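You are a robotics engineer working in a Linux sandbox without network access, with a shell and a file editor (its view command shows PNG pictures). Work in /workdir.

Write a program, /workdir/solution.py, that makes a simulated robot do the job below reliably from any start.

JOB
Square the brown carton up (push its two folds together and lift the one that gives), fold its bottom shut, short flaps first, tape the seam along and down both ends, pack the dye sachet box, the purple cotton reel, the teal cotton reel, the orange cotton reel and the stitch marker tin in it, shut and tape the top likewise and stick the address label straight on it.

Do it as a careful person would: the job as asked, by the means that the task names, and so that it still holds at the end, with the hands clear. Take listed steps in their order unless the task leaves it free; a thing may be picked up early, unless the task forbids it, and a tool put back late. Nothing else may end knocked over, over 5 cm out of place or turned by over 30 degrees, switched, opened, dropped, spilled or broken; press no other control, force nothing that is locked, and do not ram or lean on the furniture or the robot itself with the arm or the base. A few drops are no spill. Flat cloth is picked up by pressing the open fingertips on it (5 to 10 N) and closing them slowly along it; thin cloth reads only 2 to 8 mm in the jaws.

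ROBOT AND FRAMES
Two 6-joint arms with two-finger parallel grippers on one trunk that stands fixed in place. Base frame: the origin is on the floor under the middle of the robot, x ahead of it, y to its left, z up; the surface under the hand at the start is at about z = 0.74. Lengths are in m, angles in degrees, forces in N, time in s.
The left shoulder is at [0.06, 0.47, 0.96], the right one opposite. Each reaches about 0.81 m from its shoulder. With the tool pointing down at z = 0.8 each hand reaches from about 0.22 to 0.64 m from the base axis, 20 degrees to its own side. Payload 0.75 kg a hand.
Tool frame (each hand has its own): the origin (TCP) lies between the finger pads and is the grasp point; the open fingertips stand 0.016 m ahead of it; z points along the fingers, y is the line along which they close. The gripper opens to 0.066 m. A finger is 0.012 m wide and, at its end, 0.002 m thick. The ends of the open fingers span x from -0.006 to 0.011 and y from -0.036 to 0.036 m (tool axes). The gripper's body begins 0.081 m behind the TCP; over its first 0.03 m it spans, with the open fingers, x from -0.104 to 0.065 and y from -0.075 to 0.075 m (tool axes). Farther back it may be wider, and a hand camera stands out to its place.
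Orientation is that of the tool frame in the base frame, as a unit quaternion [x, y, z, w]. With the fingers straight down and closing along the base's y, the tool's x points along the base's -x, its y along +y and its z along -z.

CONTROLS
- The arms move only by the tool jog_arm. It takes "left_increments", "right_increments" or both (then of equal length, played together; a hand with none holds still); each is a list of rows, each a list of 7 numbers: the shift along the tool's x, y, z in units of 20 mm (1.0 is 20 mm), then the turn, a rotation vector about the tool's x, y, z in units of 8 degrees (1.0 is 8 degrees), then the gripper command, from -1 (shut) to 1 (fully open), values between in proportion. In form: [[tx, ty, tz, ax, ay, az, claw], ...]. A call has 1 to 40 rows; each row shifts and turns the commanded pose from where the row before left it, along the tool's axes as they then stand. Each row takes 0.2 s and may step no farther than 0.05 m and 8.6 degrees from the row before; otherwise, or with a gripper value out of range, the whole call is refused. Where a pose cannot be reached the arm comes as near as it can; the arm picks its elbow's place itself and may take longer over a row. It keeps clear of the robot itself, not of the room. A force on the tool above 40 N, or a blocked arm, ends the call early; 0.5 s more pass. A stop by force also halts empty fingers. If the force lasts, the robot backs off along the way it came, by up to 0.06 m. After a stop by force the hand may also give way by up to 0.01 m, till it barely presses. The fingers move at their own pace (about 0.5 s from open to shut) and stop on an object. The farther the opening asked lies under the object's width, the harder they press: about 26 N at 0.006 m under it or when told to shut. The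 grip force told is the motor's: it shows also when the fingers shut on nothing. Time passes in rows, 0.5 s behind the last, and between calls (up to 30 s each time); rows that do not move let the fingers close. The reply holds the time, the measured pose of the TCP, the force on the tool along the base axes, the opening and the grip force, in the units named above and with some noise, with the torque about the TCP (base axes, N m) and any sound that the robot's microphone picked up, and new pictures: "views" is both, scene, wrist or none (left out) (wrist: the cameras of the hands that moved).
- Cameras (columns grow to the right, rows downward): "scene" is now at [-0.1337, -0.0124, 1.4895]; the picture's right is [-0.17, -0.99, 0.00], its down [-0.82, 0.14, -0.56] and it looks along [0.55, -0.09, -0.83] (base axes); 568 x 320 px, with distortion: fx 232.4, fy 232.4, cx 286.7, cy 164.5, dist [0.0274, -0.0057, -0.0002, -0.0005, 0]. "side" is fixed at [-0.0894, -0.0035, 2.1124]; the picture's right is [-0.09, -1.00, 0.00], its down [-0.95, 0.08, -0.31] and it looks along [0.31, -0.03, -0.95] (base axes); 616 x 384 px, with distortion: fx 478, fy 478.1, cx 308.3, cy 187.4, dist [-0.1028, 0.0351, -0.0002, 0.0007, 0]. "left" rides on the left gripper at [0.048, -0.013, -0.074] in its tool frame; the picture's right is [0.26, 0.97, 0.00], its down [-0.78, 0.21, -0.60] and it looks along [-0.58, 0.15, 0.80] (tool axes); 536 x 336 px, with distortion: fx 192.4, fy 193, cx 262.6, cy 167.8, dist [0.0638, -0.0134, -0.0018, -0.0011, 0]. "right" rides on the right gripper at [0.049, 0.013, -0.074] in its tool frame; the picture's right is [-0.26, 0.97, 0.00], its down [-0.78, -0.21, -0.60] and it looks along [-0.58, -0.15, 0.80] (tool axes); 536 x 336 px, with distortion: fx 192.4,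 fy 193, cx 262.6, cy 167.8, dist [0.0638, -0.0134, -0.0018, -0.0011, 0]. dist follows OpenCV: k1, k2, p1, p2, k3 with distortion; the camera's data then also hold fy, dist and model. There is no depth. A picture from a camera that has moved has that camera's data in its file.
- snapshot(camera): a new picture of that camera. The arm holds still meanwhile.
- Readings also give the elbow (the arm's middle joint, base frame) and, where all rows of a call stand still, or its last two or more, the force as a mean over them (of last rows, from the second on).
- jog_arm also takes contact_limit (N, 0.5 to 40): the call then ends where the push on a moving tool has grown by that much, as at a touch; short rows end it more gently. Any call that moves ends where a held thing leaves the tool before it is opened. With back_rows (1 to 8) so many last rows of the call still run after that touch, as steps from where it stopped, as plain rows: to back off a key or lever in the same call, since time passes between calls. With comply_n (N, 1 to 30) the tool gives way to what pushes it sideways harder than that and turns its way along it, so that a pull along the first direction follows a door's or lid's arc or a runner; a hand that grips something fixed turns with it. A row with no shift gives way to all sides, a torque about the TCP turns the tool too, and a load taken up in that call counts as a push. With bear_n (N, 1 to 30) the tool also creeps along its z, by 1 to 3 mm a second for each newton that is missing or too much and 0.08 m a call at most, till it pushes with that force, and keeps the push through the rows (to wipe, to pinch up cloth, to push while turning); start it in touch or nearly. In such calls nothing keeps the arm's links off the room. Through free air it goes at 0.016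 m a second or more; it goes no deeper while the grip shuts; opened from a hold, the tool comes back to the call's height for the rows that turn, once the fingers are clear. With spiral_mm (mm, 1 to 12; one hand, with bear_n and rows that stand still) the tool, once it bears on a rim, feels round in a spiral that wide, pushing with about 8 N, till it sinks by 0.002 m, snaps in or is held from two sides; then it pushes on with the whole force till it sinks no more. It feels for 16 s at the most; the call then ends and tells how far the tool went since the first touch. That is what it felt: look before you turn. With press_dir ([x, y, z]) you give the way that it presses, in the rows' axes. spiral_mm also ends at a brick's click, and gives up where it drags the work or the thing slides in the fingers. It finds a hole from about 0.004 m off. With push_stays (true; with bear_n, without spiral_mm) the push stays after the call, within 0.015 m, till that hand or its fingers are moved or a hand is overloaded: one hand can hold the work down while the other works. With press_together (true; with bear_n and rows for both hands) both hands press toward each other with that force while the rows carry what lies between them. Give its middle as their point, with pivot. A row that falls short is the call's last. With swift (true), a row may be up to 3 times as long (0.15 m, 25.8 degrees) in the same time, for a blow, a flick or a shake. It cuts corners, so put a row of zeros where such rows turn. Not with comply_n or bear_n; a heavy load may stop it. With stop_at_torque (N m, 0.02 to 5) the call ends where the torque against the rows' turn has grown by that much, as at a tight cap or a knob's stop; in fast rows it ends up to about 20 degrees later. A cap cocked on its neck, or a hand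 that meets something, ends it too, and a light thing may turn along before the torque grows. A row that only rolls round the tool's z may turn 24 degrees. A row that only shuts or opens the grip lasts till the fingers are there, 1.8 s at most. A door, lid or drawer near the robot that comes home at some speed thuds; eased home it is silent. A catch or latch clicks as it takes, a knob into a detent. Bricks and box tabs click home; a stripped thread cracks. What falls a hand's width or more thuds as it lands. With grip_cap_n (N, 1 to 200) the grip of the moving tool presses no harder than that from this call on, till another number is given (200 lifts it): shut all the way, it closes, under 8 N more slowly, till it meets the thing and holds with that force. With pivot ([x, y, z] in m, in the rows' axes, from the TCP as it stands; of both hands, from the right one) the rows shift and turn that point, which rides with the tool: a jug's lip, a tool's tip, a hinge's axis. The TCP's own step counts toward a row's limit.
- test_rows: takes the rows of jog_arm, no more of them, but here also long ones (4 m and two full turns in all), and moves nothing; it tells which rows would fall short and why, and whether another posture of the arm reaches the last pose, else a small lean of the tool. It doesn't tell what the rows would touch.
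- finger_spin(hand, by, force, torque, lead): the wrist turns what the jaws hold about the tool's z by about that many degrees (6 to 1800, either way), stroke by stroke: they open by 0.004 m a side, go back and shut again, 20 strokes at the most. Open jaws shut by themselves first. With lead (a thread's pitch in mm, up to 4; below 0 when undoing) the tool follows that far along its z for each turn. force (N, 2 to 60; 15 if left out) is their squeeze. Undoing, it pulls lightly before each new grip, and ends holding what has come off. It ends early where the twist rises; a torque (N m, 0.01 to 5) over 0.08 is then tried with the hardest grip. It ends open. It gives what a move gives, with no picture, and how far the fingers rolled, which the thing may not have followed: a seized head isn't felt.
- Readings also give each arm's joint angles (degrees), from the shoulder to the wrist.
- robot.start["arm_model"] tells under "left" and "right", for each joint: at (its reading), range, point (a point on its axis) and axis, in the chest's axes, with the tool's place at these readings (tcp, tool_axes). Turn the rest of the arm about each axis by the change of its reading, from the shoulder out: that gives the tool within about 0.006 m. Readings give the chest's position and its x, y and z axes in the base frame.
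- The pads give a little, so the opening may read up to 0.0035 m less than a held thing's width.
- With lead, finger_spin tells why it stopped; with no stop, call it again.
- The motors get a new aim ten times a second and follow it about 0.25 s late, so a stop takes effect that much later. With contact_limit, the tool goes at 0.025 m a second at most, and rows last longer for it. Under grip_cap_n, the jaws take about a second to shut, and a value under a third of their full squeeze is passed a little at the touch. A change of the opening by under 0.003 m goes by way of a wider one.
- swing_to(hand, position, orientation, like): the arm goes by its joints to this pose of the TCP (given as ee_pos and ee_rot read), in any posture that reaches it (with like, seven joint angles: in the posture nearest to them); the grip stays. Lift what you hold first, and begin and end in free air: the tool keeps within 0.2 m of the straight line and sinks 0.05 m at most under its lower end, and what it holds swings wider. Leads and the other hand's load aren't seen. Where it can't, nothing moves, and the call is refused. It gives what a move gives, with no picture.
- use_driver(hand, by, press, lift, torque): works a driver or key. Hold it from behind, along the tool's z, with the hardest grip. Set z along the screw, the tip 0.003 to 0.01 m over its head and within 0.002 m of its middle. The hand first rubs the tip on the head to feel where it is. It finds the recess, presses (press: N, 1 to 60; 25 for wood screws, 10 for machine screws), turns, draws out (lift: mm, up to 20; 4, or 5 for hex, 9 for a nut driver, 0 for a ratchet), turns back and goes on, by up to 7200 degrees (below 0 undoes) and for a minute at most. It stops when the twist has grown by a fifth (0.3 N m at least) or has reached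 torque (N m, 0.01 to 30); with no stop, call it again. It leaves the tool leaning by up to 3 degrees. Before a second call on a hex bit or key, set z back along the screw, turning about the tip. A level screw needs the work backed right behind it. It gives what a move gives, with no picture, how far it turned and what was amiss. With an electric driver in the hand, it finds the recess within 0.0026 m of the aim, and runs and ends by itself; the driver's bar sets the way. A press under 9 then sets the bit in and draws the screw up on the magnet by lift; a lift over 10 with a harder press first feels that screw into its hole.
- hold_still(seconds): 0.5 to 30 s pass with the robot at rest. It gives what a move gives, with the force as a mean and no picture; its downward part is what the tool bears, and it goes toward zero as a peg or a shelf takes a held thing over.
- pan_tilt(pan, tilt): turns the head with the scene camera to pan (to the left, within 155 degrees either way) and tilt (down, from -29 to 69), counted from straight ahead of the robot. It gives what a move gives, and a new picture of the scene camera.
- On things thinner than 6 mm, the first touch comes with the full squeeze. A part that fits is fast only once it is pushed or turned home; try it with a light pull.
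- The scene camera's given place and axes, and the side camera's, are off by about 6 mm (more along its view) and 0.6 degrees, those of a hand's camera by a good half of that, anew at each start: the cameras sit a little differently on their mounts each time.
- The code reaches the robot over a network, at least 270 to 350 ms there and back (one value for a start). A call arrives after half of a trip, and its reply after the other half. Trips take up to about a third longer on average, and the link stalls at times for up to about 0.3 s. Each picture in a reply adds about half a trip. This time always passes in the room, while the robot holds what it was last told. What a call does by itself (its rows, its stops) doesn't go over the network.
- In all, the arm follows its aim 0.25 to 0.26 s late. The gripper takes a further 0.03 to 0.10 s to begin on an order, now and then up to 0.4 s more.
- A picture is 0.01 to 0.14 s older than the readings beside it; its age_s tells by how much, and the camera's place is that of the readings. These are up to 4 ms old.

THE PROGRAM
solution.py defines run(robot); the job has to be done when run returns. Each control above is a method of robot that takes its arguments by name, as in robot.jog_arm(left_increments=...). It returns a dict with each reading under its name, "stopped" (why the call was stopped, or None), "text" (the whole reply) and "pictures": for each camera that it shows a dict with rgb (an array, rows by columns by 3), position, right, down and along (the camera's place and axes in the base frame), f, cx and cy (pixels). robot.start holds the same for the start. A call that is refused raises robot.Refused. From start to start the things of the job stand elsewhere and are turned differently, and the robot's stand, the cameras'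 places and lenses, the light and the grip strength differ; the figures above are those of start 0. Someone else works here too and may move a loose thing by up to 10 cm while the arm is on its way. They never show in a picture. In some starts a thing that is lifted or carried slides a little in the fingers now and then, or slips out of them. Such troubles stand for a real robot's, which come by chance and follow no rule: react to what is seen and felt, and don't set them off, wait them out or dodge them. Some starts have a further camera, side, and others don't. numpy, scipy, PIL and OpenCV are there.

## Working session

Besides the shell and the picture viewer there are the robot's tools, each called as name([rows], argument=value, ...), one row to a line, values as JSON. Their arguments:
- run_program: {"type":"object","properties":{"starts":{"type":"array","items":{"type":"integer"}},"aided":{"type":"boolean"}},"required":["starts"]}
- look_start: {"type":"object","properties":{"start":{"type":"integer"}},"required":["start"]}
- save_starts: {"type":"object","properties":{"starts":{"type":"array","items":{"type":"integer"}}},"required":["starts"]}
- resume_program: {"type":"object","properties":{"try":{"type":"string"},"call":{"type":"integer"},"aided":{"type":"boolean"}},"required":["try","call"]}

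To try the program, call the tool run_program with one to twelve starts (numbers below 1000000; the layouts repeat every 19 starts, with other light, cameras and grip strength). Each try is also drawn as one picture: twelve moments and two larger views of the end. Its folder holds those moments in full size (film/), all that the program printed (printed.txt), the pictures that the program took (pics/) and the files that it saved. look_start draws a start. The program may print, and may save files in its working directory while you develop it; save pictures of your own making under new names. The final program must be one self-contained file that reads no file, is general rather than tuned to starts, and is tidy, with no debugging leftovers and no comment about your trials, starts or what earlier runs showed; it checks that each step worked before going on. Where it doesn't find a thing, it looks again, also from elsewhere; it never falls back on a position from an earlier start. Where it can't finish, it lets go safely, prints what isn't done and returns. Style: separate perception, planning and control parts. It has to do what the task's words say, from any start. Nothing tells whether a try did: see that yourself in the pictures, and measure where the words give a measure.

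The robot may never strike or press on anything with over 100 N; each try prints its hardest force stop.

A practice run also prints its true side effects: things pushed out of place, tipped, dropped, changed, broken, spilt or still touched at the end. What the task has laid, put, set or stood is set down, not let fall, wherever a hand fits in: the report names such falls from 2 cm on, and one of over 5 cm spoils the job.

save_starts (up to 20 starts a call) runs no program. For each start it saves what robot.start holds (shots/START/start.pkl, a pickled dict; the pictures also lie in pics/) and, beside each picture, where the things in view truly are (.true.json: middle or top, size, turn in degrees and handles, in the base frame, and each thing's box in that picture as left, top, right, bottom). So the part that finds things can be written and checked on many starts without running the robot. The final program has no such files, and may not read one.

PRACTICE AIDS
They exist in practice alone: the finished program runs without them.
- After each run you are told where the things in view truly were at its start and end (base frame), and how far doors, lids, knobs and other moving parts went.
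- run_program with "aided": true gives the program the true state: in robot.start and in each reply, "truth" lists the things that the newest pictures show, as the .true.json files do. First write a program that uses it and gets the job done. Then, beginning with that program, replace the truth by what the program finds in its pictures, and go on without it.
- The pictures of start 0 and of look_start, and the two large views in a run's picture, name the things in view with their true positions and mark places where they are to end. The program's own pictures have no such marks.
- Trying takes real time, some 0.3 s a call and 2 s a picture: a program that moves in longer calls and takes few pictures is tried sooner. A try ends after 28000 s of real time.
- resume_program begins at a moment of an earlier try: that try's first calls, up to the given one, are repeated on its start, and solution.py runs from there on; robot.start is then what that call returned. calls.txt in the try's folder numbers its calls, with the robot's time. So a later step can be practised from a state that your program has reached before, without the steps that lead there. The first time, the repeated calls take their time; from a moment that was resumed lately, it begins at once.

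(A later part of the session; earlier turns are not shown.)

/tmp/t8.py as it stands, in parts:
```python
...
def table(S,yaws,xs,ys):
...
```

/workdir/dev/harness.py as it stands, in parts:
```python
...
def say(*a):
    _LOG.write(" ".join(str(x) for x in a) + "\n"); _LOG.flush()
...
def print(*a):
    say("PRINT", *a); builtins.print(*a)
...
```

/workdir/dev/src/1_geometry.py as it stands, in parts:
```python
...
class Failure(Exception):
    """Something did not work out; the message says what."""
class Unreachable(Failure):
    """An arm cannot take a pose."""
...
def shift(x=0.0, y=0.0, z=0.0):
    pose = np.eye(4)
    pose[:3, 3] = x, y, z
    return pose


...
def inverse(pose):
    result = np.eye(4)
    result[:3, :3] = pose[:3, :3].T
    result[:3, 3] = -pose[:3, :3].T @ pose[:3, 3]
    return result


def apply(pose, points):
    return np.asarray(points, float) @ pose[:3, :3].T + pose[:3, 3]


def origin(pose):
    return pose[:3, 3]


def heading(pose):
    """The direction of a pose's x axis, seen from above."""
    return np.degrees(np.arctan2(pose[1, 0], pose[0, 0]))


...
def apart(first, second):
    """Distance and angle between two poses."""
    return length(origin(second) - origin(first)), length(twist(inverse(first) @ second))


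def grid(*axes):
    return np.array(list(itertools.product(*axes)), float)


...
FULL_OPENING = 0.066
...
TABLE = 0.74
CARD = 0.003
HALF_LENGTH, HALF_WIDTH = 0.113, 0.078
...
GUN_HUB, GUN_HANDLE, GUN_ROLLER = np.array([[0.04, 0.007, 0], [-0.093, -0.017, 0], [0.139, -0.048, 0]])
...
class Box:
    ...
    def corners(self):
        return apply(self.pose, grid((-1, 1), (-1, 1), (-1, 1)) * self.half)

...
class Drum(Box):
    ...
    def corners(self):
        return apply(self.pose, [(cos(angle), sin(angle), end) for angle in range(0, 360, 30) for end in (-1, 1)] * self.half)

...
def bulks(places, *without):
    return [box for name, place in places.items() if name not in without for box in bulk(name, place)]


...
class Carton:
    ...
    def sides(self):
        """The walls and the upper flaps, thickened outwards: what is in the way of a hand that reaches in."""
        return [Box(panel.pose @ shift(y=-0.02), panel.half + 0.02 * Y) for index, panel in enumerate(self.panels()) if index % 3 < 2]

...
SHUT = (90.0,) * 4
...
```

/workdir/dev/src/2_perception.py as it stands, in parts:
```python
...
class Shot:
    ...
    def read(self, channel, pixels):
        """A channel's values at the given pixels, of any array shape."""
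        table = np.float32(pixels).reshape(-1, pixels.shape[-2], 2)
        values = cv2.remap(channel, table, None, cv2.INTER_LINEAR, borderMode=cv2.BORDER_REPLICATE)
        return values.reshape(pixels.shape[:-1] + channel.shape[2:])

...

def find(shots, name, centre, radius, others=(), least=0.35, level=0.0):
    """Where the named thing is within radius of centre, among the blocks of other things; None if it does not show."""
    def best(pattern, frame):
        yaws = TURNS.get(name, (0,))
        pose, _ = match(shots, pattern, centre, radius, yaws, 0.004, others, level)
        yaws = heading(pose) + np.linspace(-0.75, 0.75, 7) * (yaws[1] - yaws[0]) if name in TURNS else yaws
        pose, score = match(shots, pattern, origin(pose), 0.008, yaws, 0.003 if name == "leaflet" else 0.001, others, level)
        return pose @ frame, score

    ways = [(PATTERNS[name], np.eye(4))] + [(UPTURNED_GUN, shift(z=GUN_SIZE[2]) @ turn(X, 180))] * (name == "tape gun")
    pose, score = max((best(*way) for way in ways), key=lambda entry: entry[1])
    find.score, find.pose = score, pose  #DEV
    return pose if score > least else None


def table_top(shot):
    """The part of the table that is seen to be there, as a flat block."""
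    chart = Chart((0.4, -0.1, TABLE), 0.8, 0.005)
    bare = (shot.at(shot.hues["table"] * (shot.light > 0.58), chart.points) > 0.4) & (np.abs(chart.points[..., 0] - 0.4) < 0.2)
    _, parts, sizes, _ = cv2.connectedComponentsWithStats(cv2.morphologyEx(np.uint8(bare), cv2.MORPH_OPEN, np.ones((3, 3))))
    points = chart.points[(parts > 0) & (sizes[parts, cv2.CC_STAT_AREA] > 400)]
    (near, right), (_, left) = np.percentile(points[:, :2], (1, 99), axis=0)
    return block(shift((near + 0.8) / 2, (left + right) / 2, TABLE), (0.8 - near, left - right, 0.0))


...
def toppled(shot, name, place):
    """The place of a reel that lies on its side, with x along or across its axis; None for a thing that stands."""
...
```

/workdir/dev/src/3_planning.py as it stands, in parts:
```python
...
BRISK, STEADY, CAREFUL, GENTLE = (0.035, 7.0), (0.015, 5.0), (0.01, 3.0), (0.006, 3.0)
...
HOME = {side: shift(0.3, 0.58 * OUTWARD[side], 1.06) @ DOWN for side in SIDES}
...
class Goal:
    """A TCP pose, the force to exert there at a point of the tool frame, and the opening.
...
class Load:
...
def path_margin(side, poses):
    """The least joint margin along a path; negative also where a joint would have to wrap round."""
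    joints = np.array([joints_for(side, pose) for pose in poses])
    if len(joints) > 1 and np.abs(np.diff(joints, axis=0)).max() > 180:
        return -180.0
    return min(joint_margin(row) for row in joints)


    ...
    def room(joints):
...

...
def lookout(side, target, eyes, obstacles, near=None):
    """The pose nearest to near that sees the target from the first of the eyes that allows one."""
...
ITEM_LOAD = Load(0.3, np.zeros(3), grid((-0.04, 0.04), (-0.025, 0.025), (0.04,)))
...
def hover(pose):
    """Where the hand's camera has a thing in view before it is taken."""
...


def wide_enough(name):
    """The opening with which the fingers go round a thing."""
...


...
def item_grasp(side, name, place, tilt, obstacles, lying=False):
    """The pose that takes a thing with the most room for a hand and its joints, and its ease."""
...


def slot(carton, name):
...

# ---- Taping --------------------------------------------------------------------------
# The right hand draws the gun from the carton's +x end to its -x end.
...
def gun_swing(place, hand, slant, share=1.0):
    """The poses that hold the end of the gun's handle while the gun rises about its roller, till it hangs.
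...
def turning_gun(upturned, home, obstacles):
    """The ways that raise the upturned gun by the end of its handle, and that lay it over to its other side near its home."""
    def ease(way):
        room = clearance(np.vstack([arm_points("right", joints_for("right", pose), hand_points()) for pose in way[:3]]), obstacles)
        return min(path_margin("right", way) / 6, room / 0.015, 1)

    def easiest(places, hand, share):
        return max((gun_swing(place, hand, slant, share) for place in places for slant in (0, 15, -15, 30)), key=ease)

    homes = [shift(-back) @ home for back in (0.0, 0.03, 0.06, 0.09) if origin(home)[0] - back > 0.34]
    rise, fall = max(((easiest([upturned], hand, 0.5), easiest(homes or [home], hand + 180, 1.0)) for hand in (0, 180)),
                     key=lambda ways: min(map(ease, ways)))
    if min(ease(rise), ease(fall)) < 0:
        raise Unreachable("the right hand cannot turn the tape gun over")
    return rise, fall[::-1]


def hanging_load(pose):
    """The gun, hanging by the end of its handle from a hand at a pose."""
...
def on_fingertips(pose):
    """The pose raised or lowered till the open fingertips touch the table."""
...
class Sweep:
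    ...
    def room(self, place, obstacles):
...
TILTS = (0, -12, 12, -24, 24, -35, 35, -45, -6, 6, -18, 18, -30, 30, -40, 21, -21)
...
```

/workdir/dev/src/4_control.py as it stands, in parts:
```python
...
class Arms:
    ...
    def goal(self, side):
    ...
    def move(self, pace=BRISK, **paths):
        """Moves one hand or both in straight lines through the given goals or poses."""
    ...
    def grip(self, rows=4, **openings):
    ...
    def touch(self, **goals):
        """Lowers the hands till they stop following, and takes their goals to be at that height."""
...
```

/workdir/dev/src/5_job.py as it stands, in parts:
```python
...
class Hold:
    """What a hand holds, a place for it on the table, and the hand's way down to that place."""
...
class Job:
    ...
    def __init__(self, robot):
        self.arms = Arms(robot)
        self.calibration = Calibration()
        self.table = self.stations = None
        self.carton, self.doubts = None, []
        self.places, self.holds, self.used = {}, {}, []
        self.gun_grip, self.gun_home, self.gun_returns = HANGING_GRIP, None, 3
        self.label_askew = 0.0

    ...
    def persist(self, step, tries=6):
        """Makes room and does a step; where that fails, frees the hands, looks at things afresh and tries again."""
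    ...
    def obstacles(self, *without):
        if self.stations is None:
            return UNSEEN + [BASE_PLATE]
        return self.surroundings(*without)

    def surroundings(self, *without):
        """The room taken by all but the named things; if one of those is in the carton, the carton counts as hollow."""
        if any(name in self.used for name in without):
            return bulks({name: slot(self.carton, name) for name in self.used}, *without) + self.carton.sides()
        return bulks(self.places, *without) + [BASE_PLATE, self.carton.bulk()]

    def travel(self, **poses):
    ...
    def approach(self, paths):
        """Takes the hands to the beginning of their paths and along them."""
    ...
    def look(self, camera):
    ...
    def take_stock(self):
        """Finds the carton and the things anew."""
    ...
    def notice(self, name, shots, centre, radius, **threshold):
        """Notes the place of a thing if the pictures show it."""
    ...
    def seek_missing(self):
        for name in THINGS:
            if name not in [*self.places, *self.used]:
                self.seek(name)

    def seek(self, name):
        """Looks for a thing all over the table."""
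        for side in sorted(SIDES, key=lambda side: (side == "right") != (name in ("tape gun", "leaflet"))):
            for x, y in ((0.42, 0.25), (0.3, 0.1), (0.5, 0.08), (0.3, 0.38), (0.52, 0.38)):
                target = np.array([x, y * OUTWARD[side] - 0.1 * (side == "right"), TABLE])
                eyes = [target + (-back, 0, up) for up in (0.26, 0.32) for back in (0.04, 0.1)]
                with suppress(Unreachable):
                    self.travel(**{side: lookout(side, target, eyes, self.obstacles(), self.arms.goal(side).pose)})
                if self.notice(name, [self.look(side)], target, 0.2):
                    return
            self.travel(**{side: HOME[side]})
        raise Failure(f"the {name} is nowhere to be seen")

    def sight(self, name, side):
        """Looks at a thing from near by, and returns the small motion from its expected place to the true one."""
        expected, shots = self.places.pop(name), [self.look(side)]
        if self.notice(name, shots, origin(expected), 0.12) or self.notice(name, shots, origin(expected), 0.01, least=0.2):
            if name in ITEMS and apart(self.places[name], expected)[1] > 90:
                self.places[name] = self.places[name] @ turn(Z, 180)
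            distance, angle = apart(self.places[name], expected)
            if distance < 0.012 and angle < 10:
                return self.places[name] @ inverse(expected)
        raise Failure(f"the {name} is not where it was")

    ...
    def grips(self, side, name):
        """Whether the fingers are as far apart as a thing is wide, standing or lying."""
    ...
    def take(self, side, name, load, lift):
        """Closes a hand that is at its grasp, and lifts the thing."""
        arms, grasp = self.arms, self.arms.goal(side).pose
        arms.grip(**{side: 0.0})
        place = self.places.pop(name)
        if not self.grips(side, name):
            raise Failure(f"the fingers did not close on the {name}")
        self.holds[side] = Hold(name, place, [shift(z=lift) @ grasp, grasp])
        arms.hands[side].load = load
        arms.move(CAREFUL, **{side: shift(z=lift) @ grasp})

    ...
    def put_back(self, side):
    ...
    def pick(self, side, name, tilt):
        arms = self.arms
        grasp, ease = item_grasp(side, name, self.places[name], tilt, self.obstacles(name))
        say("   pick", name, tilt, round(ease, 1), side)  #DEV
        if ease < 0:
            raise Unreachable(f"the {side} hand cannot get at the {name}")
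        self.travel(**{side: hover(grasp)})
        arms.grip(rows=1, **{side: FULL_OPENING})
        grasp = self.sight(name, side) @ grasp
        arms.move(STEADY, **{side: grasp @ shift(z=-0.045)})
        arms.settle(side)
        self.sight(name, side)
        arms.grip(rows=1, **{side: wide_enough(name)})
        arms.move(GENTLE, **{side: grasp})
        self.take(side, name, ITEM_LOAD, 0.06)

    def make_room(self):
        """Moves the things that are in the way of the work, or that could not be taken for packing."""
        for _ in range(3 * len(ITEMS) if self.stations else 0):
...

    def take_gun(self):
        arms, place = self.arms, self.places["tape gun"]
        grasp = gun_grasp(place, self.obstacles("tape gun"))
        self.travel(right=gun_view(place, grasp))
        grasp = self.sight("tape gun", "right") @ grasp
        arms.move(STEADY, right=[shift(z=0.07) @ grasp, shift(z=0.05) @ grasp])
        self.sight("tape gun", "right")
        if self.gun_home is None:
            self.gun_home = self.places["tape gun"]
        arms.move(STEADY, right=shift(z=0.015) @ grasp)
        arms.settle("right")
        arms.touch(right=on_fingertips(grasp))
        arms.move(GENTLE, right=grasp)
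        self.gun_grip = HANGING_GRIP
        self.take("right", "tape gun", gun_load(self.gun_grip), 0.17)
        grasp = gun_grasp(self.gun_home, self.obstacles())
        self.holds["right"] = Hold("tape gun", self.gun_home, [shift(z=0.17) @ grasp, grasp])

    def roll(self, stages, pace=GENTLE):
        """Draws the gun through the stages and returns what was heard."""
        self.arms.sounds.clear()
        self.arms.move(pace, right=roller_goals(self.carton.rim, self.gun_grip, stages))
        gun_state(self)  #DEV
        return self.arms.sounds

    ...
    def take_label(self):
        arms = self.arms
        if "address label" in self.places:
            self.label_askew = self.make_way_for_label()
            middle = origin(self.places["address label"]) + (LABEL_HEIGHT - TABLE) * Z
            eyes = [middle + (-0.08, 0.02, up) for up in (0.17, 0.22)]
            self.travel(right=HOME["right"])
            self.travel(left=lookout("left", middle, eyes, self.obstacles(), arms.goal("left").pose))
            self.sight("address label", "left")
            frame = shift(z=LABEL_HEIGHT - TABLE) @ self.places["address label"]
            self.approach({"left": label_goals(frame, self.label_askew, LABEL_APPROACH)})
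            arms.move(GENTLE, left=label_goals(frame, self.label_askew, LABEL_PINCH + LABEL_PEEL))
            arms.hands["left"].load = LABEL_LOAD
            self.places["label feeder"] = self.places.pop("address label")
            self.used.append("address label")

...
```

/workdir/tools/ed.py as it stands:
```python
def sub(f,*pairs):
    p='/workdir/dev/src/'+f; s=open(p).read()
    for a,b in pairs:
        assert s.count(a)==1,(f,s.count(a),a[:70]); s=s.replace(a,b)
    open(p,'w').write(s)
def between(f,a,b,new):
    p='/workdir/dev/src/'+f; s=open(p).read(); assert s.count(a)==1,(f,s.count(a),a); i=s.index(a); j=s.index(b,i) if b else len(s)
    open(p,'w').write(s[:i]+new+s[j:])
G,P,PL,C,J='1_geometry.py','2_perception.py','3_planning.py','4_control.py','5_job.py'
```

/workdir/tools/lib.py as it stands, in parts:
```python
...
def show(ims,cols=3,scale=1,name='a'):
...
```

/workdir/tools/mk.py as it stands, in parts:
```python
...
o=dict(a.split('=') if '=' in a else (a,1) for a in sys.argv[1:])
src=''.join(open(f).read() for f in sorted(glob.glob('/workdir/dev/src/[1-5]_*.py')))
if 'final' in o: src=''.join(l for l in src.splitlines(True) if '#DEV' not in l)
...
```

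```bash
cd /workdir && sed -n 130,379p dev/src/1_geometry.py; cat dev/x_drop.py; cat dev/harness.py
```

```text
ELBOW_KINK = np.degrees(np.arctan2(0.06, 0.3))
JOINT_RANGE = np.array([[-170, -100, 28, -170, 8, -171], [170, 66, 174, 170, 122, 171]], float)
FLANGE_TO_TOOL = aimed((WRIST_TO_TCP, 0, 0), X, -Z)
FULL_OPENING = 0.066
FINGERTIP = 0.016
FINGER_WIDTH = 0.012
CAMERA_PLACE = {side: np.array([0.0485, -0.013 * OUTWARD[side], -0.074]) for side in SIDES}
CAMERA_AXIS = {side: unit([-0.58, 0.15 * OUTWARD[side], 0.8]) for side in SIDES}


def chain(side, joints):
    """The TCP's pose, the six joint axes and a point on each of them."""
    sense = -OUTWARD[side]
    base = shift(*SHOULDER[side]) @ spin(Z * sense * joints[0])
    elbow = origin(base @ spin(Y * (joints[1] + ELBOW_KINK)) @ shift(z=UPPER_ARM))
    forearm = base @ spin(Y * (joints[1] + joints[2] - 90))
    forearm[:3, 3] = wrist = elbow + FOREARM * forearm[:3, 0]
    rolled = forearm @ spin(X * sense * joints[3])
    bent = rolled @ spin(Y * joints[4])
    axes = [sense * Z, base[:3, 1], base[:3, 1], sense * forearm[:3, 0], rolled[:3, 1], sense * bent[:3, 0]]
    points = [SHOULDER[side], SHOULDER[side], elbow, wrist, wrist, wrist]
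    return bent @ spin(X * sense * joints[5]) @ FLANGE_TO_TOOL, np.array(axes), np.array(points)


def tool_pose(side, joints):
    return chain(side, joints)[0]


def joints_for(side, pose):
    """The joint angles for a TCP pose, elbow up and wrist bent down, regardless of their range."""
    sense = -OUTWARD[side]
    wrist = origin(pose) - WRIST_TO_TCP * pose[:3, 2] - SHOULDER[side]
    span = min(length(wrist), UPPER_ARM + FOREARM - 1e-6)
    at_shoulder = np.arccos(np.clip((UPPER_ARM**2 + span**2 - FOREARM**2) / (2 * UPPER_ARM * span), -1, 1))
    at_elbow = np.arccos((UPPER_ARM**2 + FOREARM**2 - span**2) / (2 * UPPER_ARM * FOREARM))
    bearing = np.degrees(np.arctan2(wrist[1], wrist[0]))
    lift = np.degrees(np.arctan2(length(wrist[:2]), wrist[2]) - at_shoulder) - ELBOW_KINK
    elbow = 180 - np.degrees(at_elbow) + ELBOW_KINK
    rest = (spin(Z * bearing) @ spin(Y * (lift + elbow - 90))).T[:3, :3] @ pose[:3, :3] @ FLANGE_TO_TOOL[:3, :3].T
    roll, bend, last = np.degrees([np.arctan2(rest[1, 0], -rest[2, 0]), np.arccos(np.clip(rest[0, 0], -1, 1)),
                                   np.arctan2(rest[0, 1], rest[0, 2])])
    return np.array([sense * bearing, lift, elbow, sense * roll, bend, sense * last])


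def within_reach(side, pose):
    """A pose, drawn a little towards the shoulder if it would stretch the arm out."""
    wrist = origin(pose) - WRIST_TO_TCP * pose[:3, 2] - SHOULDER[side]
    return shift(*-np.clip(length(wrist) - LONGEST_SPAN, 0, 0.015) * unit(wrist)) @ pose


def joint_margin(joints):
    """Degrees left to the nearest end of a joint's range; negative beyond it."""
    return min(np.min(joints - JOINT_RANGE[0]), np.min(JOINT_RANGE[1] - joints))


@cache
def hand_points(opening=FULL_OPENING):
    """Points on the outside of a gripper, in its tool frame."""
    fingers = [grid((0.0025 - wide, 0.0025 + wide), (-opening / 2 - thick, opening / 2 + thick), (z,))
               for z, wide, thick in ((FINGERTIP, 0.006, 0.003), (0.0, 0.01, 0.008), (-0.017, 0.016, 0.016),
                                      (-0.033, 0.022, 0.024), (-0.05, 0.028, 0.029), (-0.062, 0.025, 0.029))]
    body = [grid((-0.018, 0.022), (-0.075, -0.04, 0.04, 0.075), (-0.076, -0.1)), grid((-0.03, 0.03), (-0.035, 0.035), (-0.081, -0.14, -0.2))]
    cameras = [grid((-0.104, -0.065), (-0.022, 0.022), (-0.091, -0.135)), grid((0.055, 0.065), (-0.02, 0.02), (-0.072, -0.09))]
    return np.vstack(fingers + body + cameras)


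def arm_points(side, joints, held):
    """Points on the outside of the forearm, and the given points of the tool frame."""
    pose, _, points = chain(side, joints)
    forearm = points[3] + np.linspace(0, 1, 5)[:, None] * (points[2] - points[3])
    return np.vstack([apply(pose, held), *(forearm + 0.035 * way for way in (X, -X, Y, -Y, -Z))])


def fingertips(point, pointing, x_towards):
    """The TCP pose that has the middle between the fingertips at a point."""
    return aimed(point, pointing, x_towards) @ shift(z=-FINGERTIP)


# ---- The things of the job -----------------------------------------------------------

TABLE = 0.74

CARD = 0.003
HALF_LENGTH, HALF_WIDTH = 0.113, 0.078
WALL, FLAP = 0.101, 0.076
FLAT_SKEW, FLAT_HEIGHT = 2.0, 0.0112

REEL, TIN = (0.049, 0.049, 0.042), (0.049, 0.049, 0.026)
ITEMS = {"dye sachet box": (0.075, 0.04, 0.03), "purple cotton reel": REEL, "teal cotton reel": REEL,
         "orange cotton reel": REEL, "stitch marker tin": TIN}

LABEL_HEIGHT, LABEL_LENGTH, LABEL_WIDTH = 0.815, 0.114, 0.076

# The tape gun's frame: x along the handle towards the roller, z along the roll's axle.
GUN_SIZE = (0.31, 0.125, 0.058)
GUN_HUB, GUN_HANDLE, GUN_ROLLER = np.array([[0.04, 0.007, 0], [-0.093, -0.017, 0], [0.139, -0.048, 0]])
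ROLL_RADIUS, ROLLER_RADIUS = 0.055, 0.015


def outside(beyond):
    """The distance from a shape, given how far a point lies beyond each pair of its sides."""
    return length(np.maximum(beyond, 0)) + np.minimum(beyond.max(axis=-1), 0)


@dataclass(frozen=True)
class Box:
    """A block, by the pose of its middle and its half sizes."""
    pose: np.ndarray
    half: np.ndarray

    def corners(self):
        return apply(self.pose, grid((-1, 1), (-1, 1), (-1, 1)) * self.half)

    def distance(self, points):
        """How far points are from the block; negative inside it."""
        return outside(np.abs(apply(inverse(self.pose), points)) - self.half)

    def hit(self, eye, points):
        """Which of the rays from eye through the points meet the block."""
        local = inverse(self.pose)
        start = apply(local, eye)
        rays = apply(local, points) - start + 1e-12
        near, far = (-self.half - start) / rays, (self.half - start) / rays
        return np.minimum(near, far).max(axis=-1) < np.maximum(near, far).min(axis=-1)


class Drum(Box):
    """The upright cylinder that fills a block."""

    def corners(self):
        return apply(self.pose, [(cos(angle), sin(angle), end) for angle in range(0, 360, 30) for end in (-1, 1)] * self.half)

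    def distance(self, points):
        local = apply(inverse(self.pose), points)
        return outside(np.stack([length(local[..., :2]), np.abs(local[..., 2])], axis=-1) - self.half[1:])


def block(pose, size):
    """A block of the given size that stands on a pose."""
    return Box(pose @ shift(z=size[2] / 2), np.array(size) / 2)


BASE_PLATE = block(shift(0, 0, 0.755), (0.362, 1.4, 0.075))


def hand_bulk(pose):
    return [Box(pose @ shift(z=-0.09), np.array([0.03, 0.075, 0.106])), Box(pose @ shift(-0.02, 0, -0.11), np.array([0.085, 0.025, 0.036]))]


def bulk(name, place):
    """The room that a thing takes at its place on the table."""
    if name == "leaflet":
        return [block(place @ turn(Y, 20) @ shift(0.1), (0.2, 0.42, 0.285))]
    if name == "label feeder":
        return [block(place @ shift(0.026), (0.118, 0.12, LABEL_HEIGHT - TABLE))]
    if name == "address label":
        return bulk("label feeder", place) + [block(place @ shift(z=LABEL_HEIGHT - TABLE - 0.01), (LABEL_LENGTH, LABEL_WIDTH, 0.01))]
    box = block(place, ITEMS.get(name, GUN_SIZE))
    return [Drum(box.pose, box.half) if box.half[0] == box.half[1] else box]


def bulks(places, *without):
    return [box for name, place in places.items() if name not in without for box in bulk(name, place)]


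def gun_blocks(gun):
    """The tape gun's roll and handle, which have warm colours."""
    roll = [Box(gun @ shift(*GUN_HUB) @ turn(Z, angle), np.array([ROLL_RADIUS, 0.0147, 0.024])) for angle in range(0, 180, 30)]
    return roll + [Box(gun @ shift(*GUN_HANDLE), np.array([0.062, 0.0115, 0.016]))]


@dataclass(frozen=True)
class Carton:
    """The carton as a tube of four walls with a flap at both ends of each.

    Its frame has x along the long walls and z through the tube. Skew is the angle between
    a long and a short wall. The flaps of the upper (+z) and lower end are listed for the
    walls at -y, +x, +y, -x, by how far they are folded in.
    """
    pose: np.ndarray
    skew: float = 90.0
    upper: tuple = (0.0, 0.0, 0.0, 0.0)
    lower: tuple = (0.0, 0.0, 0.0, 0.0)

    @property
    def rim(self):
        """The frame in the middle of the upper end, level with the outside of its shut flaps."""
        return self.pose @ shift(z=WALL / 2 + CARD / 2)

    @property
    def lying(self):
        return abs(self.pose[2, 2]) < 0.5

    def with_flaps(self, long=None, short=None):
        """The carton with both long or both short flaps of its upper end at another angle."""
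        angles = zip(self.upper, (long, short) * 2)
        return replace(self, upper=tuple(old if new is None else new for old, new in angles))

    def folds(self):
        """The four folds between the walls, at mid-height and on the inside, in the carton's frame."""
        long, short = (HALF_LENGTH - CARD) * X, (HALF_WIDTH - CARD) * (cos(self.skew) * X + sin(self.skew) * Y)
        return np.array([-long - short, long - short, long + short, -long + short])

    def panels(self):
        folds, boxes = self.folds(), []
        for index, (start, end) in enumerate(zip(folds, np.roll(folds, -1, axis=0))):
            span = length(end - start)
            wall = self.pose @ aimed((start + end) / 2, Z, end - start) @ shift(y=-CARD / 2)
            boxes.append(Box(wall, np.array([span, CARD, WALL]) / 2))
            hinge = WALL / 2 - CARD * (index % 2)
            for way, angle in ((1, self.upper[index]), (-1, self.lower[index])):
                flap = wall @ shift(z=way * hinge) @ turn(X, -way * angle) @ shift(z=way * FLAP / 2)
                boxes.append(Box(flap, np.array([span - 2 * CARD, CARD, FLAP]) / 2))
        return boxes

    def corners(self):
        return np.vstack([panel.corners() for panel in self.panels()])

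    def bulk(self):
        corners = apply(inverse(self.pose), self.corners())
        low, high = corners.min(axis=0), corners.max(axis=0)
        return Box(self.pose @ shift(*(low + high) / 2), (high - low) / 2)

    def sides(self):
        """The walls and the upper flaps, thickened outwards: what is in the way of a hand that reaches in."""
        return [Box(panel.pose @ shift(y=-0.02), panel.half + 0.02 * Y) for index, panel in enumerate(self.panels()) if index % 3 < 2]

    def resting(self):
        """Raised or lowered so that it touches the table."""
        return replace(self, pose=shift(z=TABLE - self.corners()[:, 2].min()) @ self.pose)

    def place(self):
        """For the standing tube, the level frame on the table under its middle."""
        return placed(*origin(self.pose)[:2], TABLE, heading(self.pose))

    def bed(self):
        """For the lying tube, the level frame on the table under the middle of its lowest wall."""
        return placed(*apply(self.pose, self.folds()[:2].mean(axis=0))[:2], TABLE, heading(self.pose))


SHUT = (90.0,) * 4


def lying_carton(bed, skew=FLAT_SKEW):
    across = HALF_WIDTH - CARD
    return Carton(bed @ shift(across * cos(skew), 0, CARD + across * sin(skew)) @ turn(X, 90), skew)


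def standing_carton(place, lower=(0.0,) * 4):
    return Carton(place, lower=lower).resting()
def extra(job):
    rng = np.random.default_rng(int(abs(origin(job.carton.pose)[1]) * 1e5))
    arms = job.arms
    for rep in range(3):
        for name in ITEMS:
            if name not in job.places: continue
            try:
                tilt = SLOTS[name][4]
                if item_grasp("left", name, job.places[name], tilt, job.obstacles(name))[1] < 0.5: continue
                job.pick("left", name, tilt)
            except Failure as f:
                say("skip", name, f); job.let_go(); continue
            p = arms.goal("left").pose
            q = origin(p); h = rng.uniform(0.03, 0.14)
            d = unit(np.array([0.38, q[1] - 0.02, q[2]]) - q) * 0.03
            g = placed(*q + d + h * Z, rng.uniform(-25, 25)) @ shift(*-q) @ p
            try:
                arms.move(BRISK, left=[blend(p, g, 0.6), Goal(g, opening=FULL_OPENING)])
            except Failure as f:
                say("move", f); arms.grip(left=FULL_OPENING)
            arms.wait(2); job.holds.clear(); arms.hands["left"].load = None
            S = [job.look("left"), job.look("scene")]
            T = {t["name"]: t for e in arms.robot.log[-2:] for t in e["r"].get("truth", [])}.get(name)
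            say("DROP", name, "h %.2f" % (h + 0.06), T and (T["centre"], T["tilt"], "moved %.3f" % length((np.array(T["centre"]) - q - d)[:2])))
            if T and T["tilt"] > 20:
                c = np.array(T["centre"]); c[2] = TABLE
                for back, side_ in ((0.04, 0), (0.08, 0.08)):
                    with suppress(Failure):
                        job.travel(left=lookout("left", c, [c + (-back, side_, up) for up in (0.2, 0.26, 0.32)], job.obstacles(), arms.goal("left").pose)); job.look("left")
            elif T: job.notice(name, S[:1], np.array(T["centre"]), 0.03)


# ---- development harness (not part of the final program) ----
import pickle, base64, traceback, sys, time as _time, builtins
np.set_printoptions(precision=4, suppress=True, linewidth=220)
_LOG = open("log.txt", "w")
def say(*a):
    _LOG.write(" ".join(str(x) for x in a) + "\n"); _LOG.flush()
def _pack(o):
    if isinstance(o, (_Rec,)): return None
    if isinstance(o, dict): return {k: _pack(v) for k, v in o.items() if k != "pictures"}
    if isinstance(o, (list, tuple, set)): return type(o)(_pack(v) for v in o)
    if type(o).__name__ in globals() and hasattr(o, "__dict__"): return {"__c": type(o).__name__, "d": _pack(vars(o))}
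    return o
def _unpack(o):
    if isinstance(o, dict) and "__c" in o:
        x = object.__new__(globals()[o["__c"]]); x.__dict__.update(_unpack(o["d"])); return x
    if isinstance(o, dict): return {k: _unpack(v) for k, v in o.items()}
    if isinstance(o, (list, tuple, set)): return type(o)(_unpack(v) for v in o)
    return o
def _carton(T):
    o = [n[13:].replace(" flap", "").replace("bottom", "B").replace("top", "T").replace(" wall", "W").replace("front", "f").replace("back", "b").replace("left", "l").replace("right", "r").replace(" ", "") + "=%.0f" % t["now"] for n, t in T.items() if n.startswith("brown carton ") and "now" in t and abs(t["now"]) > 1.5]
    c, i = T.get("brown carton"), T.get("brown carton inside")
    return (f"in {i['top']} yaw {i['yaw']} " if i else "") + (f"tilt {c['tilt']} " if c else "") + " ".join(sorted(o))
class _Rec:
    def __init__(s, robot, n):
        s.robot, s.start, s.Refused, s.n, s.log, s.job, s.last = robot, robot.start, robot.Refused, n, [], None, robot.start
    def __getattr__(s, name):
        def call(**kw):
            if WATCH and name == "jog_arm": kw.setdefault("views", WATCH)
            s.n += 1
            try: r = getattr(s.robot, name)(**kw)
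            except s.Refused as e: say(s.n, "REFUSED", name, e); raise
            s.last = r
            f = sys._getframe(1); where = []
            while f and len(where) < 2:
                if not f.f_code.co_qualname.startswith(("Arms", "run", "_", "<")) and "<" not in f.f_code.co_name: where.append(f"{f.f_code.co_name}:{f.f_lineno}")
                f = f.f_back
            pics = {c: dict(p, rgb=cv2.imencode(".png", p["rgb"])[1].tobytes()) for c, p in (r.get("pictures") or {}).items()}
            job = s.job
            s.log.append(dict(n=s.n, name=name, where=where, r={k: v for k, v in r.items() if k != "pictures"}, pics=pics,
                              cal=job and _pack(job.calibration), goal=job and {h: _pack(job.arms.goal(h)) for h in SIDES}))
            if ("survey" in str(where) or where[0].startswith("travel") or name == "snapshot" and not WATCH) and not r.get("stopped") and "out of reach" not in r["text"]: return r
            line = f"{s.n} t{r.get('time_s',0):.0f} {where[0] if where else ''} {name[:4]}"
            if name == "snapshot": line += " " + kw["camera"]
            for h in SIDES:
                if job and (h + "_increments" in kw or kw.get("hand") == h):
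                    job.arms.reading = r; p, g = job.arms.pose(h), job.arms.goal(h).pose
                    line += f" | {h[0]} {np.round(origin(p), 3)} e{np.round((origin(p) - origin(g)) * 1000).astype(int)} r{apart(p, g)[1]:.1f}"
                    if job.arms.goal(h).push.any(): line += f" F{np.round(r[h + '_wrist_force']).astype(int)} T{length(r[h + '_wrist_torque']):.2f}"
                    if job.arms.goal(h).opening < 0.065: line += f" o{r[h + '_opening']:.4f}"
            say(line)
            for l in r["text"].split("\n"):
                if not l.startswith(("time_s", "left_", "right_", "chest", "head", "left joints", "right joints", "stops so")) and l.strip() and l not in ("stopped: None", "taken"): say("    TEXT", l[:200])
            T = {t["name"]: t for t in r.get("truth", [])}
            if pics and T and "survey" not in str(where) and _carton(T) not in ("", getattr(s, "_said", None)): s._said = _carton(T); say("      TRUE", s._said)
            return r
        call.__name__ = name
        return call
def print(*a):
    say("PRINT", *a); builtins.print(*a)
def run(robot):
    state = _unpack(pickle.loads(base64.b64decode(STATE))) if STATE else None
    rec = _Rec(robot, state["n"] if state else 0); marks = {}
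    if state:
        job = state["job"]; job.arms.robot = rec; job.arms.reading = robot.start
        for k, v in vars(Job(rec)).items(): job.__dict__.setdefault(k, v)
    else: job = Job(rec)
    rec.job = job
    try:
        for k, (name, step) in enumerate(job.steps() + [("end", lambda: None)]):
            if state and k < {n: i for i, (n, _) in enumerate(job.steps())}.get(state["name"], 1 if state["k"] < 3 else 99): continue
            marks[k] = dict(k=k, n=rec.n, name=name, job=_pack(job))
            if k >= STOP: break
            say(f"== {k} {name} (call {rec.n})"); job.persist(step, TRIES)
        if "extra" in globals():
            extra(job); marks[99] = dict(k=99, n=rec.n, name="extra", job=_pack(job))
    except Exception as e:
        say("EXC", type(e).__name__, str(e)[:130], "@", " ".join(f"{x.name}:{x.lineno}" for x in traceback.extract_tb(e.__traceback__)[2:]))
    finally:
        pickle.dump(dict(log=rec.log, marks=marks, job=_pack(job)), open("log.pkl", "wb"))
def gun_state(job):
    if not job.arms.robot.start.get("truth"): return say("   >>", job.arms.sounds)
    job.look("right"); g = {t["name"]: t for t in job.arms.robot.last.get("truth", [])}.get("red tape gun")
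    if not g: return say("   >>", job.arms.sounds)
    d = np.array(g["handles"][0]) - g["centre"]; G0 = job.arms.pose("right") @ inverse(job.gun_grip)
    def res(x):
        G = spin(x) @ G0
        return np.r_[(G[:3, :3] @ [-0.0934, -0.017, 0] - d) * 1000, np.degrees(np.arccos(np.clip(G[2, 2], -1, 1))) - g["tilt"], wrap(heading(G) - g["yaw"]) * np.hypot(G[0, 0], G[1, 0]) * 0.5]
    G = spin(least_squares(res, np.zeros(3) + 0.1).x) @ G0; G[:3, 3] = np.array(g["centre"])
    i = {t["name"]: t for t in job.arms.robot.last.get("truth", [])}.get("brown carton inside")
    L = inverse(job.carton.rim) @ G; B = inverse(job.carton.rim) @ G0
    say("   >> roller", np.round(apply(L, GUN_ROLLER) * 1000).astype(int), "believed", np.round(apply(B, GUN_ROLLER) * 1000).astype(int), "lean %.0f" % np.degrees(np.arctan2(L[0, 0], -L[2, 0])), job.arms.sounds)
```

```bash
cd /workdir && cat > /tmp/e1.py <<'EOF'
exec(open('/workdir/tools/ed.py').read())
sub(J,
('''        return self.surroundings(*without)

    def surroundings(self, *without):
        """The room taken by all but the named things; if one of those is in the carton, the carton counts as hollow."""
        if any(name in self.used for name in without):
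            return bulks({name: slot(self.carton, name) for name in self.used}, *without) + self.carton.sides()
''', ''),
('''        self.places, self.holds, self.used = {}, {}, []
''', '''        self.places, self.holds, self.used, self.taken_from = {}, {}, [], {}
'''),
('''            if name not in [*self.places, *self.used]:
                self.seek(name)

    def seek(self, name):
        """Looks for a thing all over the table."""
''', '''            if name not in [*self.places, *self.used] and not (self.take_out(name) or self.seek(name)) and name != "tape gun":
                raise Failure(f"the {name} is nowhere to be seen")

    def seek(self, name):
        """Looks for a thing all over the table, and returns whether it was found."""
'''),
('''                if self.notice(name, [self.look(side)], target, 0.2):
                    return
            self.travel(**{side: HOME[side]})
        raise Failure(f"the {name} is nowhere to be seen")
''', '''                if self.notice(name, [self.look(side)], target, 0.2):
                    return True
            self.travel(**{side: HOME[side]})
        return False
'''),
('''        place = self.places.pop(name)
        if not self.grips(side, name):
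            raise Failure(f"the fingers did not close on the {name}")
        self.holds[side] = Hold(name, place, [shift(z=lift) @ grasp, grasp])
''', '''        place = self.places.pop(name)
        if not self.grips(side, name):
            raise Failure(f"the fingers did not close on the {name}")
        self.holds[side] = Hold(name, place, [shift(z=lift) @ grasp, grasp])
'''),
('''        grasp = self.sight(name, side) @ grasp
        arms.move(STEADY, **{side: grasp @ shift(z=-0.045)})
''', '''        grasp = self.sight(name, side) @ grasp
        lying = toppled(self.look(side), name, self.places[name])
        if lying is not None:
            grasp, ease = item_grasp(side, name, lying, tilt, self.obstacles(name), lying=True)
            say("   lying", round(heading(lying)), round(ease, 1))  #DEV
            self.travel(**{side: hover(grasp)})
        arms.move(STEADY, **{side: grasp @ shift(z=-0.045)})
'''),
('''        self.take(side, name, ITEM_LOAD, 0.06)

    def make_room(self):
''', '''        self.taken_from[name] = self.places[name]
        self.take(side, name, ITEM_LOAD, 0.06)

    def take_out(self, name):
        """If a thing has fallen into the open carton, puts it back where it was taken from; returns whether it was there.

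        Where the hand cannot get at it, it stays in the carton.
        """
        arms, carton, shots = self.arms, self.carton, []
        if name not in self.taken_from or carton.lower != SHUT:
            return False
        self.travel(right=HOME["right"])
        for along in (-0.04, 0.04):
            eyes = apply(carton.pose, grid((along,), (0, 0.03, -0.03), (0.24, 0.27)))
            self.travel(left=lookout("left", origin(carton.pose), eyes, self.obstacles(), arms.goal("left").pose))
            shots.append(self.look("left"))
        packed = bulks({other: slot(carton, other) for other in self.used})
        place = find_inside(shots, name, carton, packed)
        say("   inside", name, place is not None and (apply(inverse(carton.pose), origin(place)).round(3), round(find.score, 2)))  #DEV
        if place is None:
            return False
        lying = toppled(shots[0], name, place)
        ways = taking_out(name, place, lying, packed + carton.sides(), self.taken_from[name], self.obstacles())
        if ways is None:
            print(f"The {name} has fallen into the carton, and cannot be set down afresh.")
            self.used.append(name)
            return True
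        down, aside = ways
        self.approach({"left": [Goal(pose, opening=wide_enough(name)) for pose in down[:-1]]})
        arms.move(GENTLE, left=down[-1])
        self.places[name] = self.taken_from[name]
        self.take("left", name, ITEM_LOAD, 0.06)
        self.holds["left"] = replace(self.holds["left"], way=aside)
        arms.move(CAREFUL, left=down[0])
        self.put_back("left")
        return True

    def make_room(self):
'''),
('''    def take_gun(self):
        arms, place = self.arms, self.places["tape gun"]
''', '''    def take_gun(self):
        if "tape gun" not in self.places:
            raise Failure("the tape gun is nowhere to be seen")
        arms, place = self.arms, self.places["tape gun"]
'''),
('''    def roll(self, stages, pace=GENTLE):
''', '''    def turn_gun_over(self):
        """Raises the upturned gun by the end of its handle, and lays it down on its other side."""
        arms = self.arms
        handle = apply(self.places["tape gun"], GUN_HANDLE / 2)
        eyes = handle + grid((-0.04, -0.1, 0.0), (0, -0.06), (0.22, 0.28))
        self.travel(left=HOME["left"])
        self.travel(right=lookout("right", handle, eyes, self.obstacles(), arms.goal("right").pose))
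        self.sight("tape gun", "right")
        rise, fall = turning_gun(self.places["tape gun"], self.gun_home, self.obstacles("tape gun"))
        self.approach({"right": [Goal(shift(z=up) @ rise[0], opening=FULL_OPENING) for up in (0.1, 0.025)]})
        arms.touch(right=on_fingertips(rise[0]))
        arms.move(GENTLE, right=rise[0])
        arms.grip(right=0.0)
        del self.places["tape gun"]
        if not self.grips("right", "tape gun"):
            raise Failure("the fingers did not close on the tape gun")
        arms.move(GENTLE, right=rise)
        arms.hands["right"].load = hanging_load(rise[-1])
        self.holds["right"] = Hold("tape gun", laid_gun(fall), fall)
        self.put_back("right")

    def return_gun(self):
        """Brings a gun that has fallen back to where it lay, the same side up."""
        while self.gun_returns and self.gun_home is not None and "tape gun" in self.places:
            distance, angle = apart(self.places["tape gun"], self.gun_home)
            if distance < 0.035 and angle < 20:
                return
            self.gun_returns -= 1
            if angle > 90 and self.places["tape gun"][2, 2] < 0:
                self.turn_gun_over()
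            else:
                self.take_gun()
                self.put_back("right")

    def roll(self, stages, pace=GENTLE):
'''),
)
sub(P,
('''def table_top(shot):
''', '''def find_inside(shots, name, carton, packed):
    """Where the named thing is in the open carton, on its floor or on the packed blocks; None if it does not show."""
    tops = [box.corners()[:, 2].max() for box in packed]
    found = []
    for top in {TABLE + 2 * CARD, *np.round(tops, 3)}:
        higher = [box for box, other in zip(packed, tops) if other > top + 0.005]
        pose, score = best_match(shots, name, origin(carton.pose), 0.1, higher, top - TABLE)
        borne = top < TABLE + 0.01 or any(box.distance(origin(pose)) < 0.01 for box in packed)
        say("      level", round(top - TABLE, 3), round(score, 2), borne)  #DEV
        if borne and np.all(np.abs(apply(inverse(carton.pose), origin(pose))[:2]) < (HALF_LENGTH - 0.015, HALF_WIDTH - 0.012)):
            found.append((score, pose))
    score, pose = max(found, key=lambda entry: entry[0], default=(0, None))
    find.score = score  #DEV
    return pose if score > 0.3 else None


def table_top(shot):
'''),
('''def find(shots, name, centre, radius, others=(), least=0.35, level=0.0):
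    """Where the named thing is within radius of centre, among the blocks of other things; None if it does not show."""
''', '''def best_match(shots, name, centre, radius, others, level=0.0):
    """The place within radius of centre that looks most like the named thing, and its score."""
'''),
('''    pose, score = max((best(*way) for way in ways), key=lambda entry: entry[1])
    find.score''', '''    return max((best(*way) for way in ways), key=lambda entry: entry[1])


def find(shots, name, centre, radius, others=(), least=0.35):
    """Where the named thing is within radius of centre, among the blocks of other things; None if it does not show."""
    pose, score = best_match(shots, name, centre, radius, others)
    find.score'''),
)
sub(PL,
('''# ---- Taping -----''', '''def taking_out(name, place, lying, inside, spot, outside):
    """The ways down to a thing in the carton and to a spot for it on the table; None if there is no room.

    For a reel on its side, lying is its place.
    """
    best, least = None, 0.0
    for tilt in TILTS:
        grasp, ease = item_grasp("left", name, place if lying is None else lying, tilt, inside, lying is not None)
        pose, other = item_grasp("left", name, spot, tilt, outside)
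        down = [grasp @ shift(z=-back) for back in (0.19, 0.045, 0)]
        if min(ease, other) > least and path_margin("left", down) > 0:
            best, least = (down, [shift(z=0.06) @ pose, pose]), min(ease, other)
    say("      take out ease", round(least, 2))  #DEV
    return best


# ---- Taping -----'''),
)
EOF
python3 /tmp/e1.py && grep -n "def apart" -A6 dev/src/1_geometry.py && grep -n "def heading" -A4 dev/src/1_geometry.py
```

```text
114:def apart(first, second):
115-    """Distance and angle between two poses."""
116-    return length(origin(second) - origin(first)), length(twist(inverse(first) @ second))
117-
118-
119-def grid(*axes):
120-    return np.array(list(itertools.product(*axes)), float)
90:def heading(pose):
91-    """The direction of a pose's x axis, seen from above."""
92-    return np.degrees(np.arctan2(pose[1, 0], pose[0, 0]))
93-
94-
```

```bash
cd /workdir && cat > /tmp/e2.py <<'EOF'
exec(open('/workdir/tools/ed.py').read())
import re
s=open(J).read() if J.startswith('/') else open('/workdir/dev/src/'+J).read()
sub(J,
('''    def sight(self, name, side):
        """Looks at a thing from near by, and returns the small motion from its expected place to the true one."""
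        expected, shots = self.places.pop(name), [self.look(side)]
''','''    def sight(self, name, shot):
        """Finds a thing in a close view, and returns the small motion from its expected place to the true one."""
        expected, shots = self.places.pop(name), [shot]
'''),
('''        grasp = self.sight(name, side) @ grasp
        lying = toppled(self.look(side), name, self.places[name])
''','''        shot = self.look(side)
        grasp = self.sight(name, shot) @ grasp
        lying = toppled(shot, name, self.places[name])
'''),
('''        self.sight(name, side)
        arms.grip''','''        self.sight(name, self.look(side))
        arms.grip'''),
('grasp = self.sight("tape gun", "right") @ grasp','grasp = self.sight("tape gun", self.look("right")) @ grasp'),
('''        self.sight("tape gun", "right")
        if self.gun_home''','''        self.sight("tape gun", self.look("right"))
        if self.gun_home'''),
('''        self.sight("tape gun", "right")
        rise, fall =''','''        self.sight("tape gun", self.look("right"))
        rise, place, fall ='''),
('self.sight("address label", "left")','self.sight("address label", self.look("left"))'),
('Hold("tape gun", laid_gun(fall), fall)','Hold("tape gun", place, fall)'),
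('''            if angle > 90 and self.places["tape gun"][2, 2] < 0:''','''            if self.places["tape gun"][2, 2] < 0:'''),
)
sub(PL,
('''    """The ways that raise the upturned gun by the end of its handle, and that lay it over to its other side near its home."""''',
 '''    """The way that raises the upturned gun by the end of its handle, a place near its home, and the way that lays it there."""'''),
('''        return max((gun_swing(place, hand, slant, share) for place in places for slant in (0, 15, -15, 30)), key=ease)
''','''        ways = [(place, gun_swing(place, hand, slant, share)) for place in places for slant in (0, 15, -15, 30)]
        return max(((ease(way), place, way) for place, way in ways), key=lambda entry: entry[0])
'''),
('''    rise, fall = max(((easiest([upturned], hand, 0.5), easiest(homes or [home], hand + 180, 1.0)) for hand in (0, 180)),
                     key=lambda ways: min(map(ease, ways)))
    if min(ease(rise), ease(fall)) < 0:
        raise Unreachable("the right hand cannot turn the tape gun over")
    return rise, fall[::-1]
''','''    pairs = [(easiest([upturned], hand, 0.5), easiest(homes or [home], hand + 180, 1.0)) for hand in (0, 180)]
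    (first, _, rise), (second, place, fall) = max(pairs, key=lambda pair: min(pair[0][0], pair[1][0]))
    say("      turning ease", round(first, 2), round(second, 2))  #DEV
    if min(first, second) < 0:
        raise Unreachable("the right hand cannot turn the tape gun over")
    return rise, place, fall[::-1]
'''))
EOF
python3 /tmp/e2.py && python3 tools/mk.py from=091_start4:14 stop=15; grep -n "==\|PRINT\|EXC" tries/*091*start4*/log.txt 2>/dev/null | tail -15 || ls
```

```text
resume 091_start4 call 428 step tape the top
```

```bash
cd /workdir && cat tools/q.sh; sed -n 1,40p tools/mk.py; V=1 tools/q.sh 091_start4 14 | grep -v "lane\|confirm in\|TEXT heard\|>> roller\|before in\|None 0" | cut -c1-170 | tail -32
```

```text
# q.sh run from-step [to-step] : compact log (no call lines unless V=1)
f=$(ls -d /workdir/runs/$1*|head -1)/log.txt
awk -v a="$2" -v b="${3:-99}" '/^== /{on=($2>=a && $2<=b)} on||/^EXC/' $f | { [ -n "$V" ] && cat || grep -v "^[0-9]"; } | cut -c1-${W:-200}
# mk.py [final] [stop=N] [watch=scene|both] [from=RUN:STEP] [extra=file] -> solution.py
import sys,glob,pickle,base64,py_compile
o=dict(a.split('=') if '=' in a else (a,1) for a in sys.argv[1:])
src=''.join(open(f).read() for f in sorted(glob.glob('/workdir/dev/src/[1-5]_*.py')))
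if 'final' in o: src=''.join(l for l in src.splitlines(True) if '#DEV' not in l)
else:
    st=None
    if 'from' in o:
        r,k=o['from'].split(':'); run=glob.glob(f'/workdir/runs/{r}*')[0]; D=pickle.load(open(run+'/log.pkl','rb')); m=dict(k=99,n=D['log'][-1]['n'],name='end',job=D['job']) if k=='end' else D['marks'][int(k)]
        st=base64.b64encode(pickle.dumps(m)).decode(); print('resume',run.split('/')[-1],'call',m['n'],'step',m['name'])
    src+=open('/workdir/dev/harness.py').read()+f"\nSTOP={o.get('stop',99)}\nTRIES={o.get('tries',6)}\nWATCH={o.get('watch')!r}\nSTATE={st!r}\n"
    if 'extra' in o: src+=open(o['extra']).read()
open('/workdir/solution.py','w').write(src); py_compile.compile('/workdir/solution.py',doraise=True)
443 t1000 lay_tape:2335 jog_ | l [ 0.285 -0.05   0.921] e[-3 -1  2] r0.5
444 t1002 lay_tape:2336 jog_ | l [ 0.282 -0.047  0.86 ] e[-5  1  0] r0.2 F[-4  3 22] T0.64
445 t1006 roll:2318 jog_ | r [ 0.51  -0.198  1.006] e[-1  0  4] r0.4 o0.0217
      gun fit [-0.0063 -0.0002 -0.0013  0.0508 -3.1312 -0.0242] [63, 35] 0.8979591836734694
449 t1011 roll:2318 jog_ | r [ 0.497 -0.181  1.045] e[-6 11  3] r1.8 F[ 6 -2 -8] T0.93 o0.0223
451 t1021 roll:2318 jog_ | r [ 0.345 -0.079  1.059] e[ 0 -1 -1] r0.6 F[-2 -7  1] T0.13 o0.0217
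453 t1023 lay_tape:2343 jog_ | l [ 0.269 -0.038  0.922] e[-2  0  3] r0.2
455 t1035 lay_tape:2345 jog_ | l [ 0.388 -0.034  0.859] e[-3  0  0] r0.3 F[ 6 -4 21] T0.37
456 t1042 roll:2318 jog_ | r [0.199 0.024 1.049] e[-1 -1 -1] r0.9 F[  0 -12  -6] T0.46 o0.0217
458 t1049 roll:2318 jog_ | r [0.129 0.08  0.964] e[-8  6 25] r7.4 F[-13  13  13] T0.63 o0.0220
460 t1053 roll:2318 jog_ | r [0.194 0.04  0.999] e[13 -2 27] r2.7 F[-8  6  6] T0.70 o0.0229
462 t1058 roll:2318 jog_ | r [0.169 0.048 1.08 ] e[1 0 5] r0.6 o0.0217
465 t1065 lay_tape:2351 jog_ | l [ 0.409 -0.009  0.916] e[1 0 7] r0.7
466 t1070 travel:1958 jog_ | r [ 0.444 -0.514  1.03 ] e[ 31 103  99] r67.5 o0.0000
    TEXT stopped in row 24 (right hand): the held thing left the tool; the commanded pose is now the measured one
PRINT Trying again: stopped in row 24 (right hand): the held thing left the tool.
   @ tape:2324 lay_tape:2352 put_back:2137
PRINT The tape gun has slipped from the fingers.
471 t1083 look_at:2102 jog_ | l [0.302 0.581 1.059] e[ 2  1 -1] r0.5 | r [ 0.299 -0.58   1.061] e[-1  0  1] r0.2
   carton [ 0.3583 -0.099   0.792 ] -35.4 93.4 [90. 90. 90. 90.]
    tape gun None -0.00
PRINT Trying again: the tape gun is nowhere to be seen.
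   @ take_stock:2030 seek_missing:2050 seek:2063
500 t1144 look_at:2102 jog_ | l [0.301 0.58  1.059] e[ 1  0 -1] r0.2 | r [ 0.299 -0.579  1.059] e[-1  1 -1] r0.3
   carton [ 0.3584 -0.0988  0.792 ] -35.5 93.8 [90. 90. 90. 90.]
    tape gun None -0.00
PRINT Trying again: the tape gun is nowhere to be seen.
   @ take_stock:2030 seek_missing:2050 seek:2063
529 t1205 look_at:2102 jog_ | l [0.299 0.577 1.059] e[-1 -3 -1] r0.4 | r [ 0.3  -0.58  1.06] e[0 0 0] r0.1
   carton [ 0.3584 -0.0989  0.792 ] -35.3 93.6 [90. 90. 90. 90.]
    tape gun None -0.00
EXC Failure the tape gun is nowhere to be seen @ take_stock:2030 seek_missing:2050 seek:2063
```

```bash
cd /workdir && cat > dev/x_gun.py <<'EOF'
CALL_ROWS = 10
def extra(job):
    job.take_stock()
    job.persist(lambda: None)
    job.look("scene")
EOF
python3 tools/mk.py from=091_start4:end extra=dev/x_gun.py watch=scene
```

```text
resume 091_start4 call 555 step end
```

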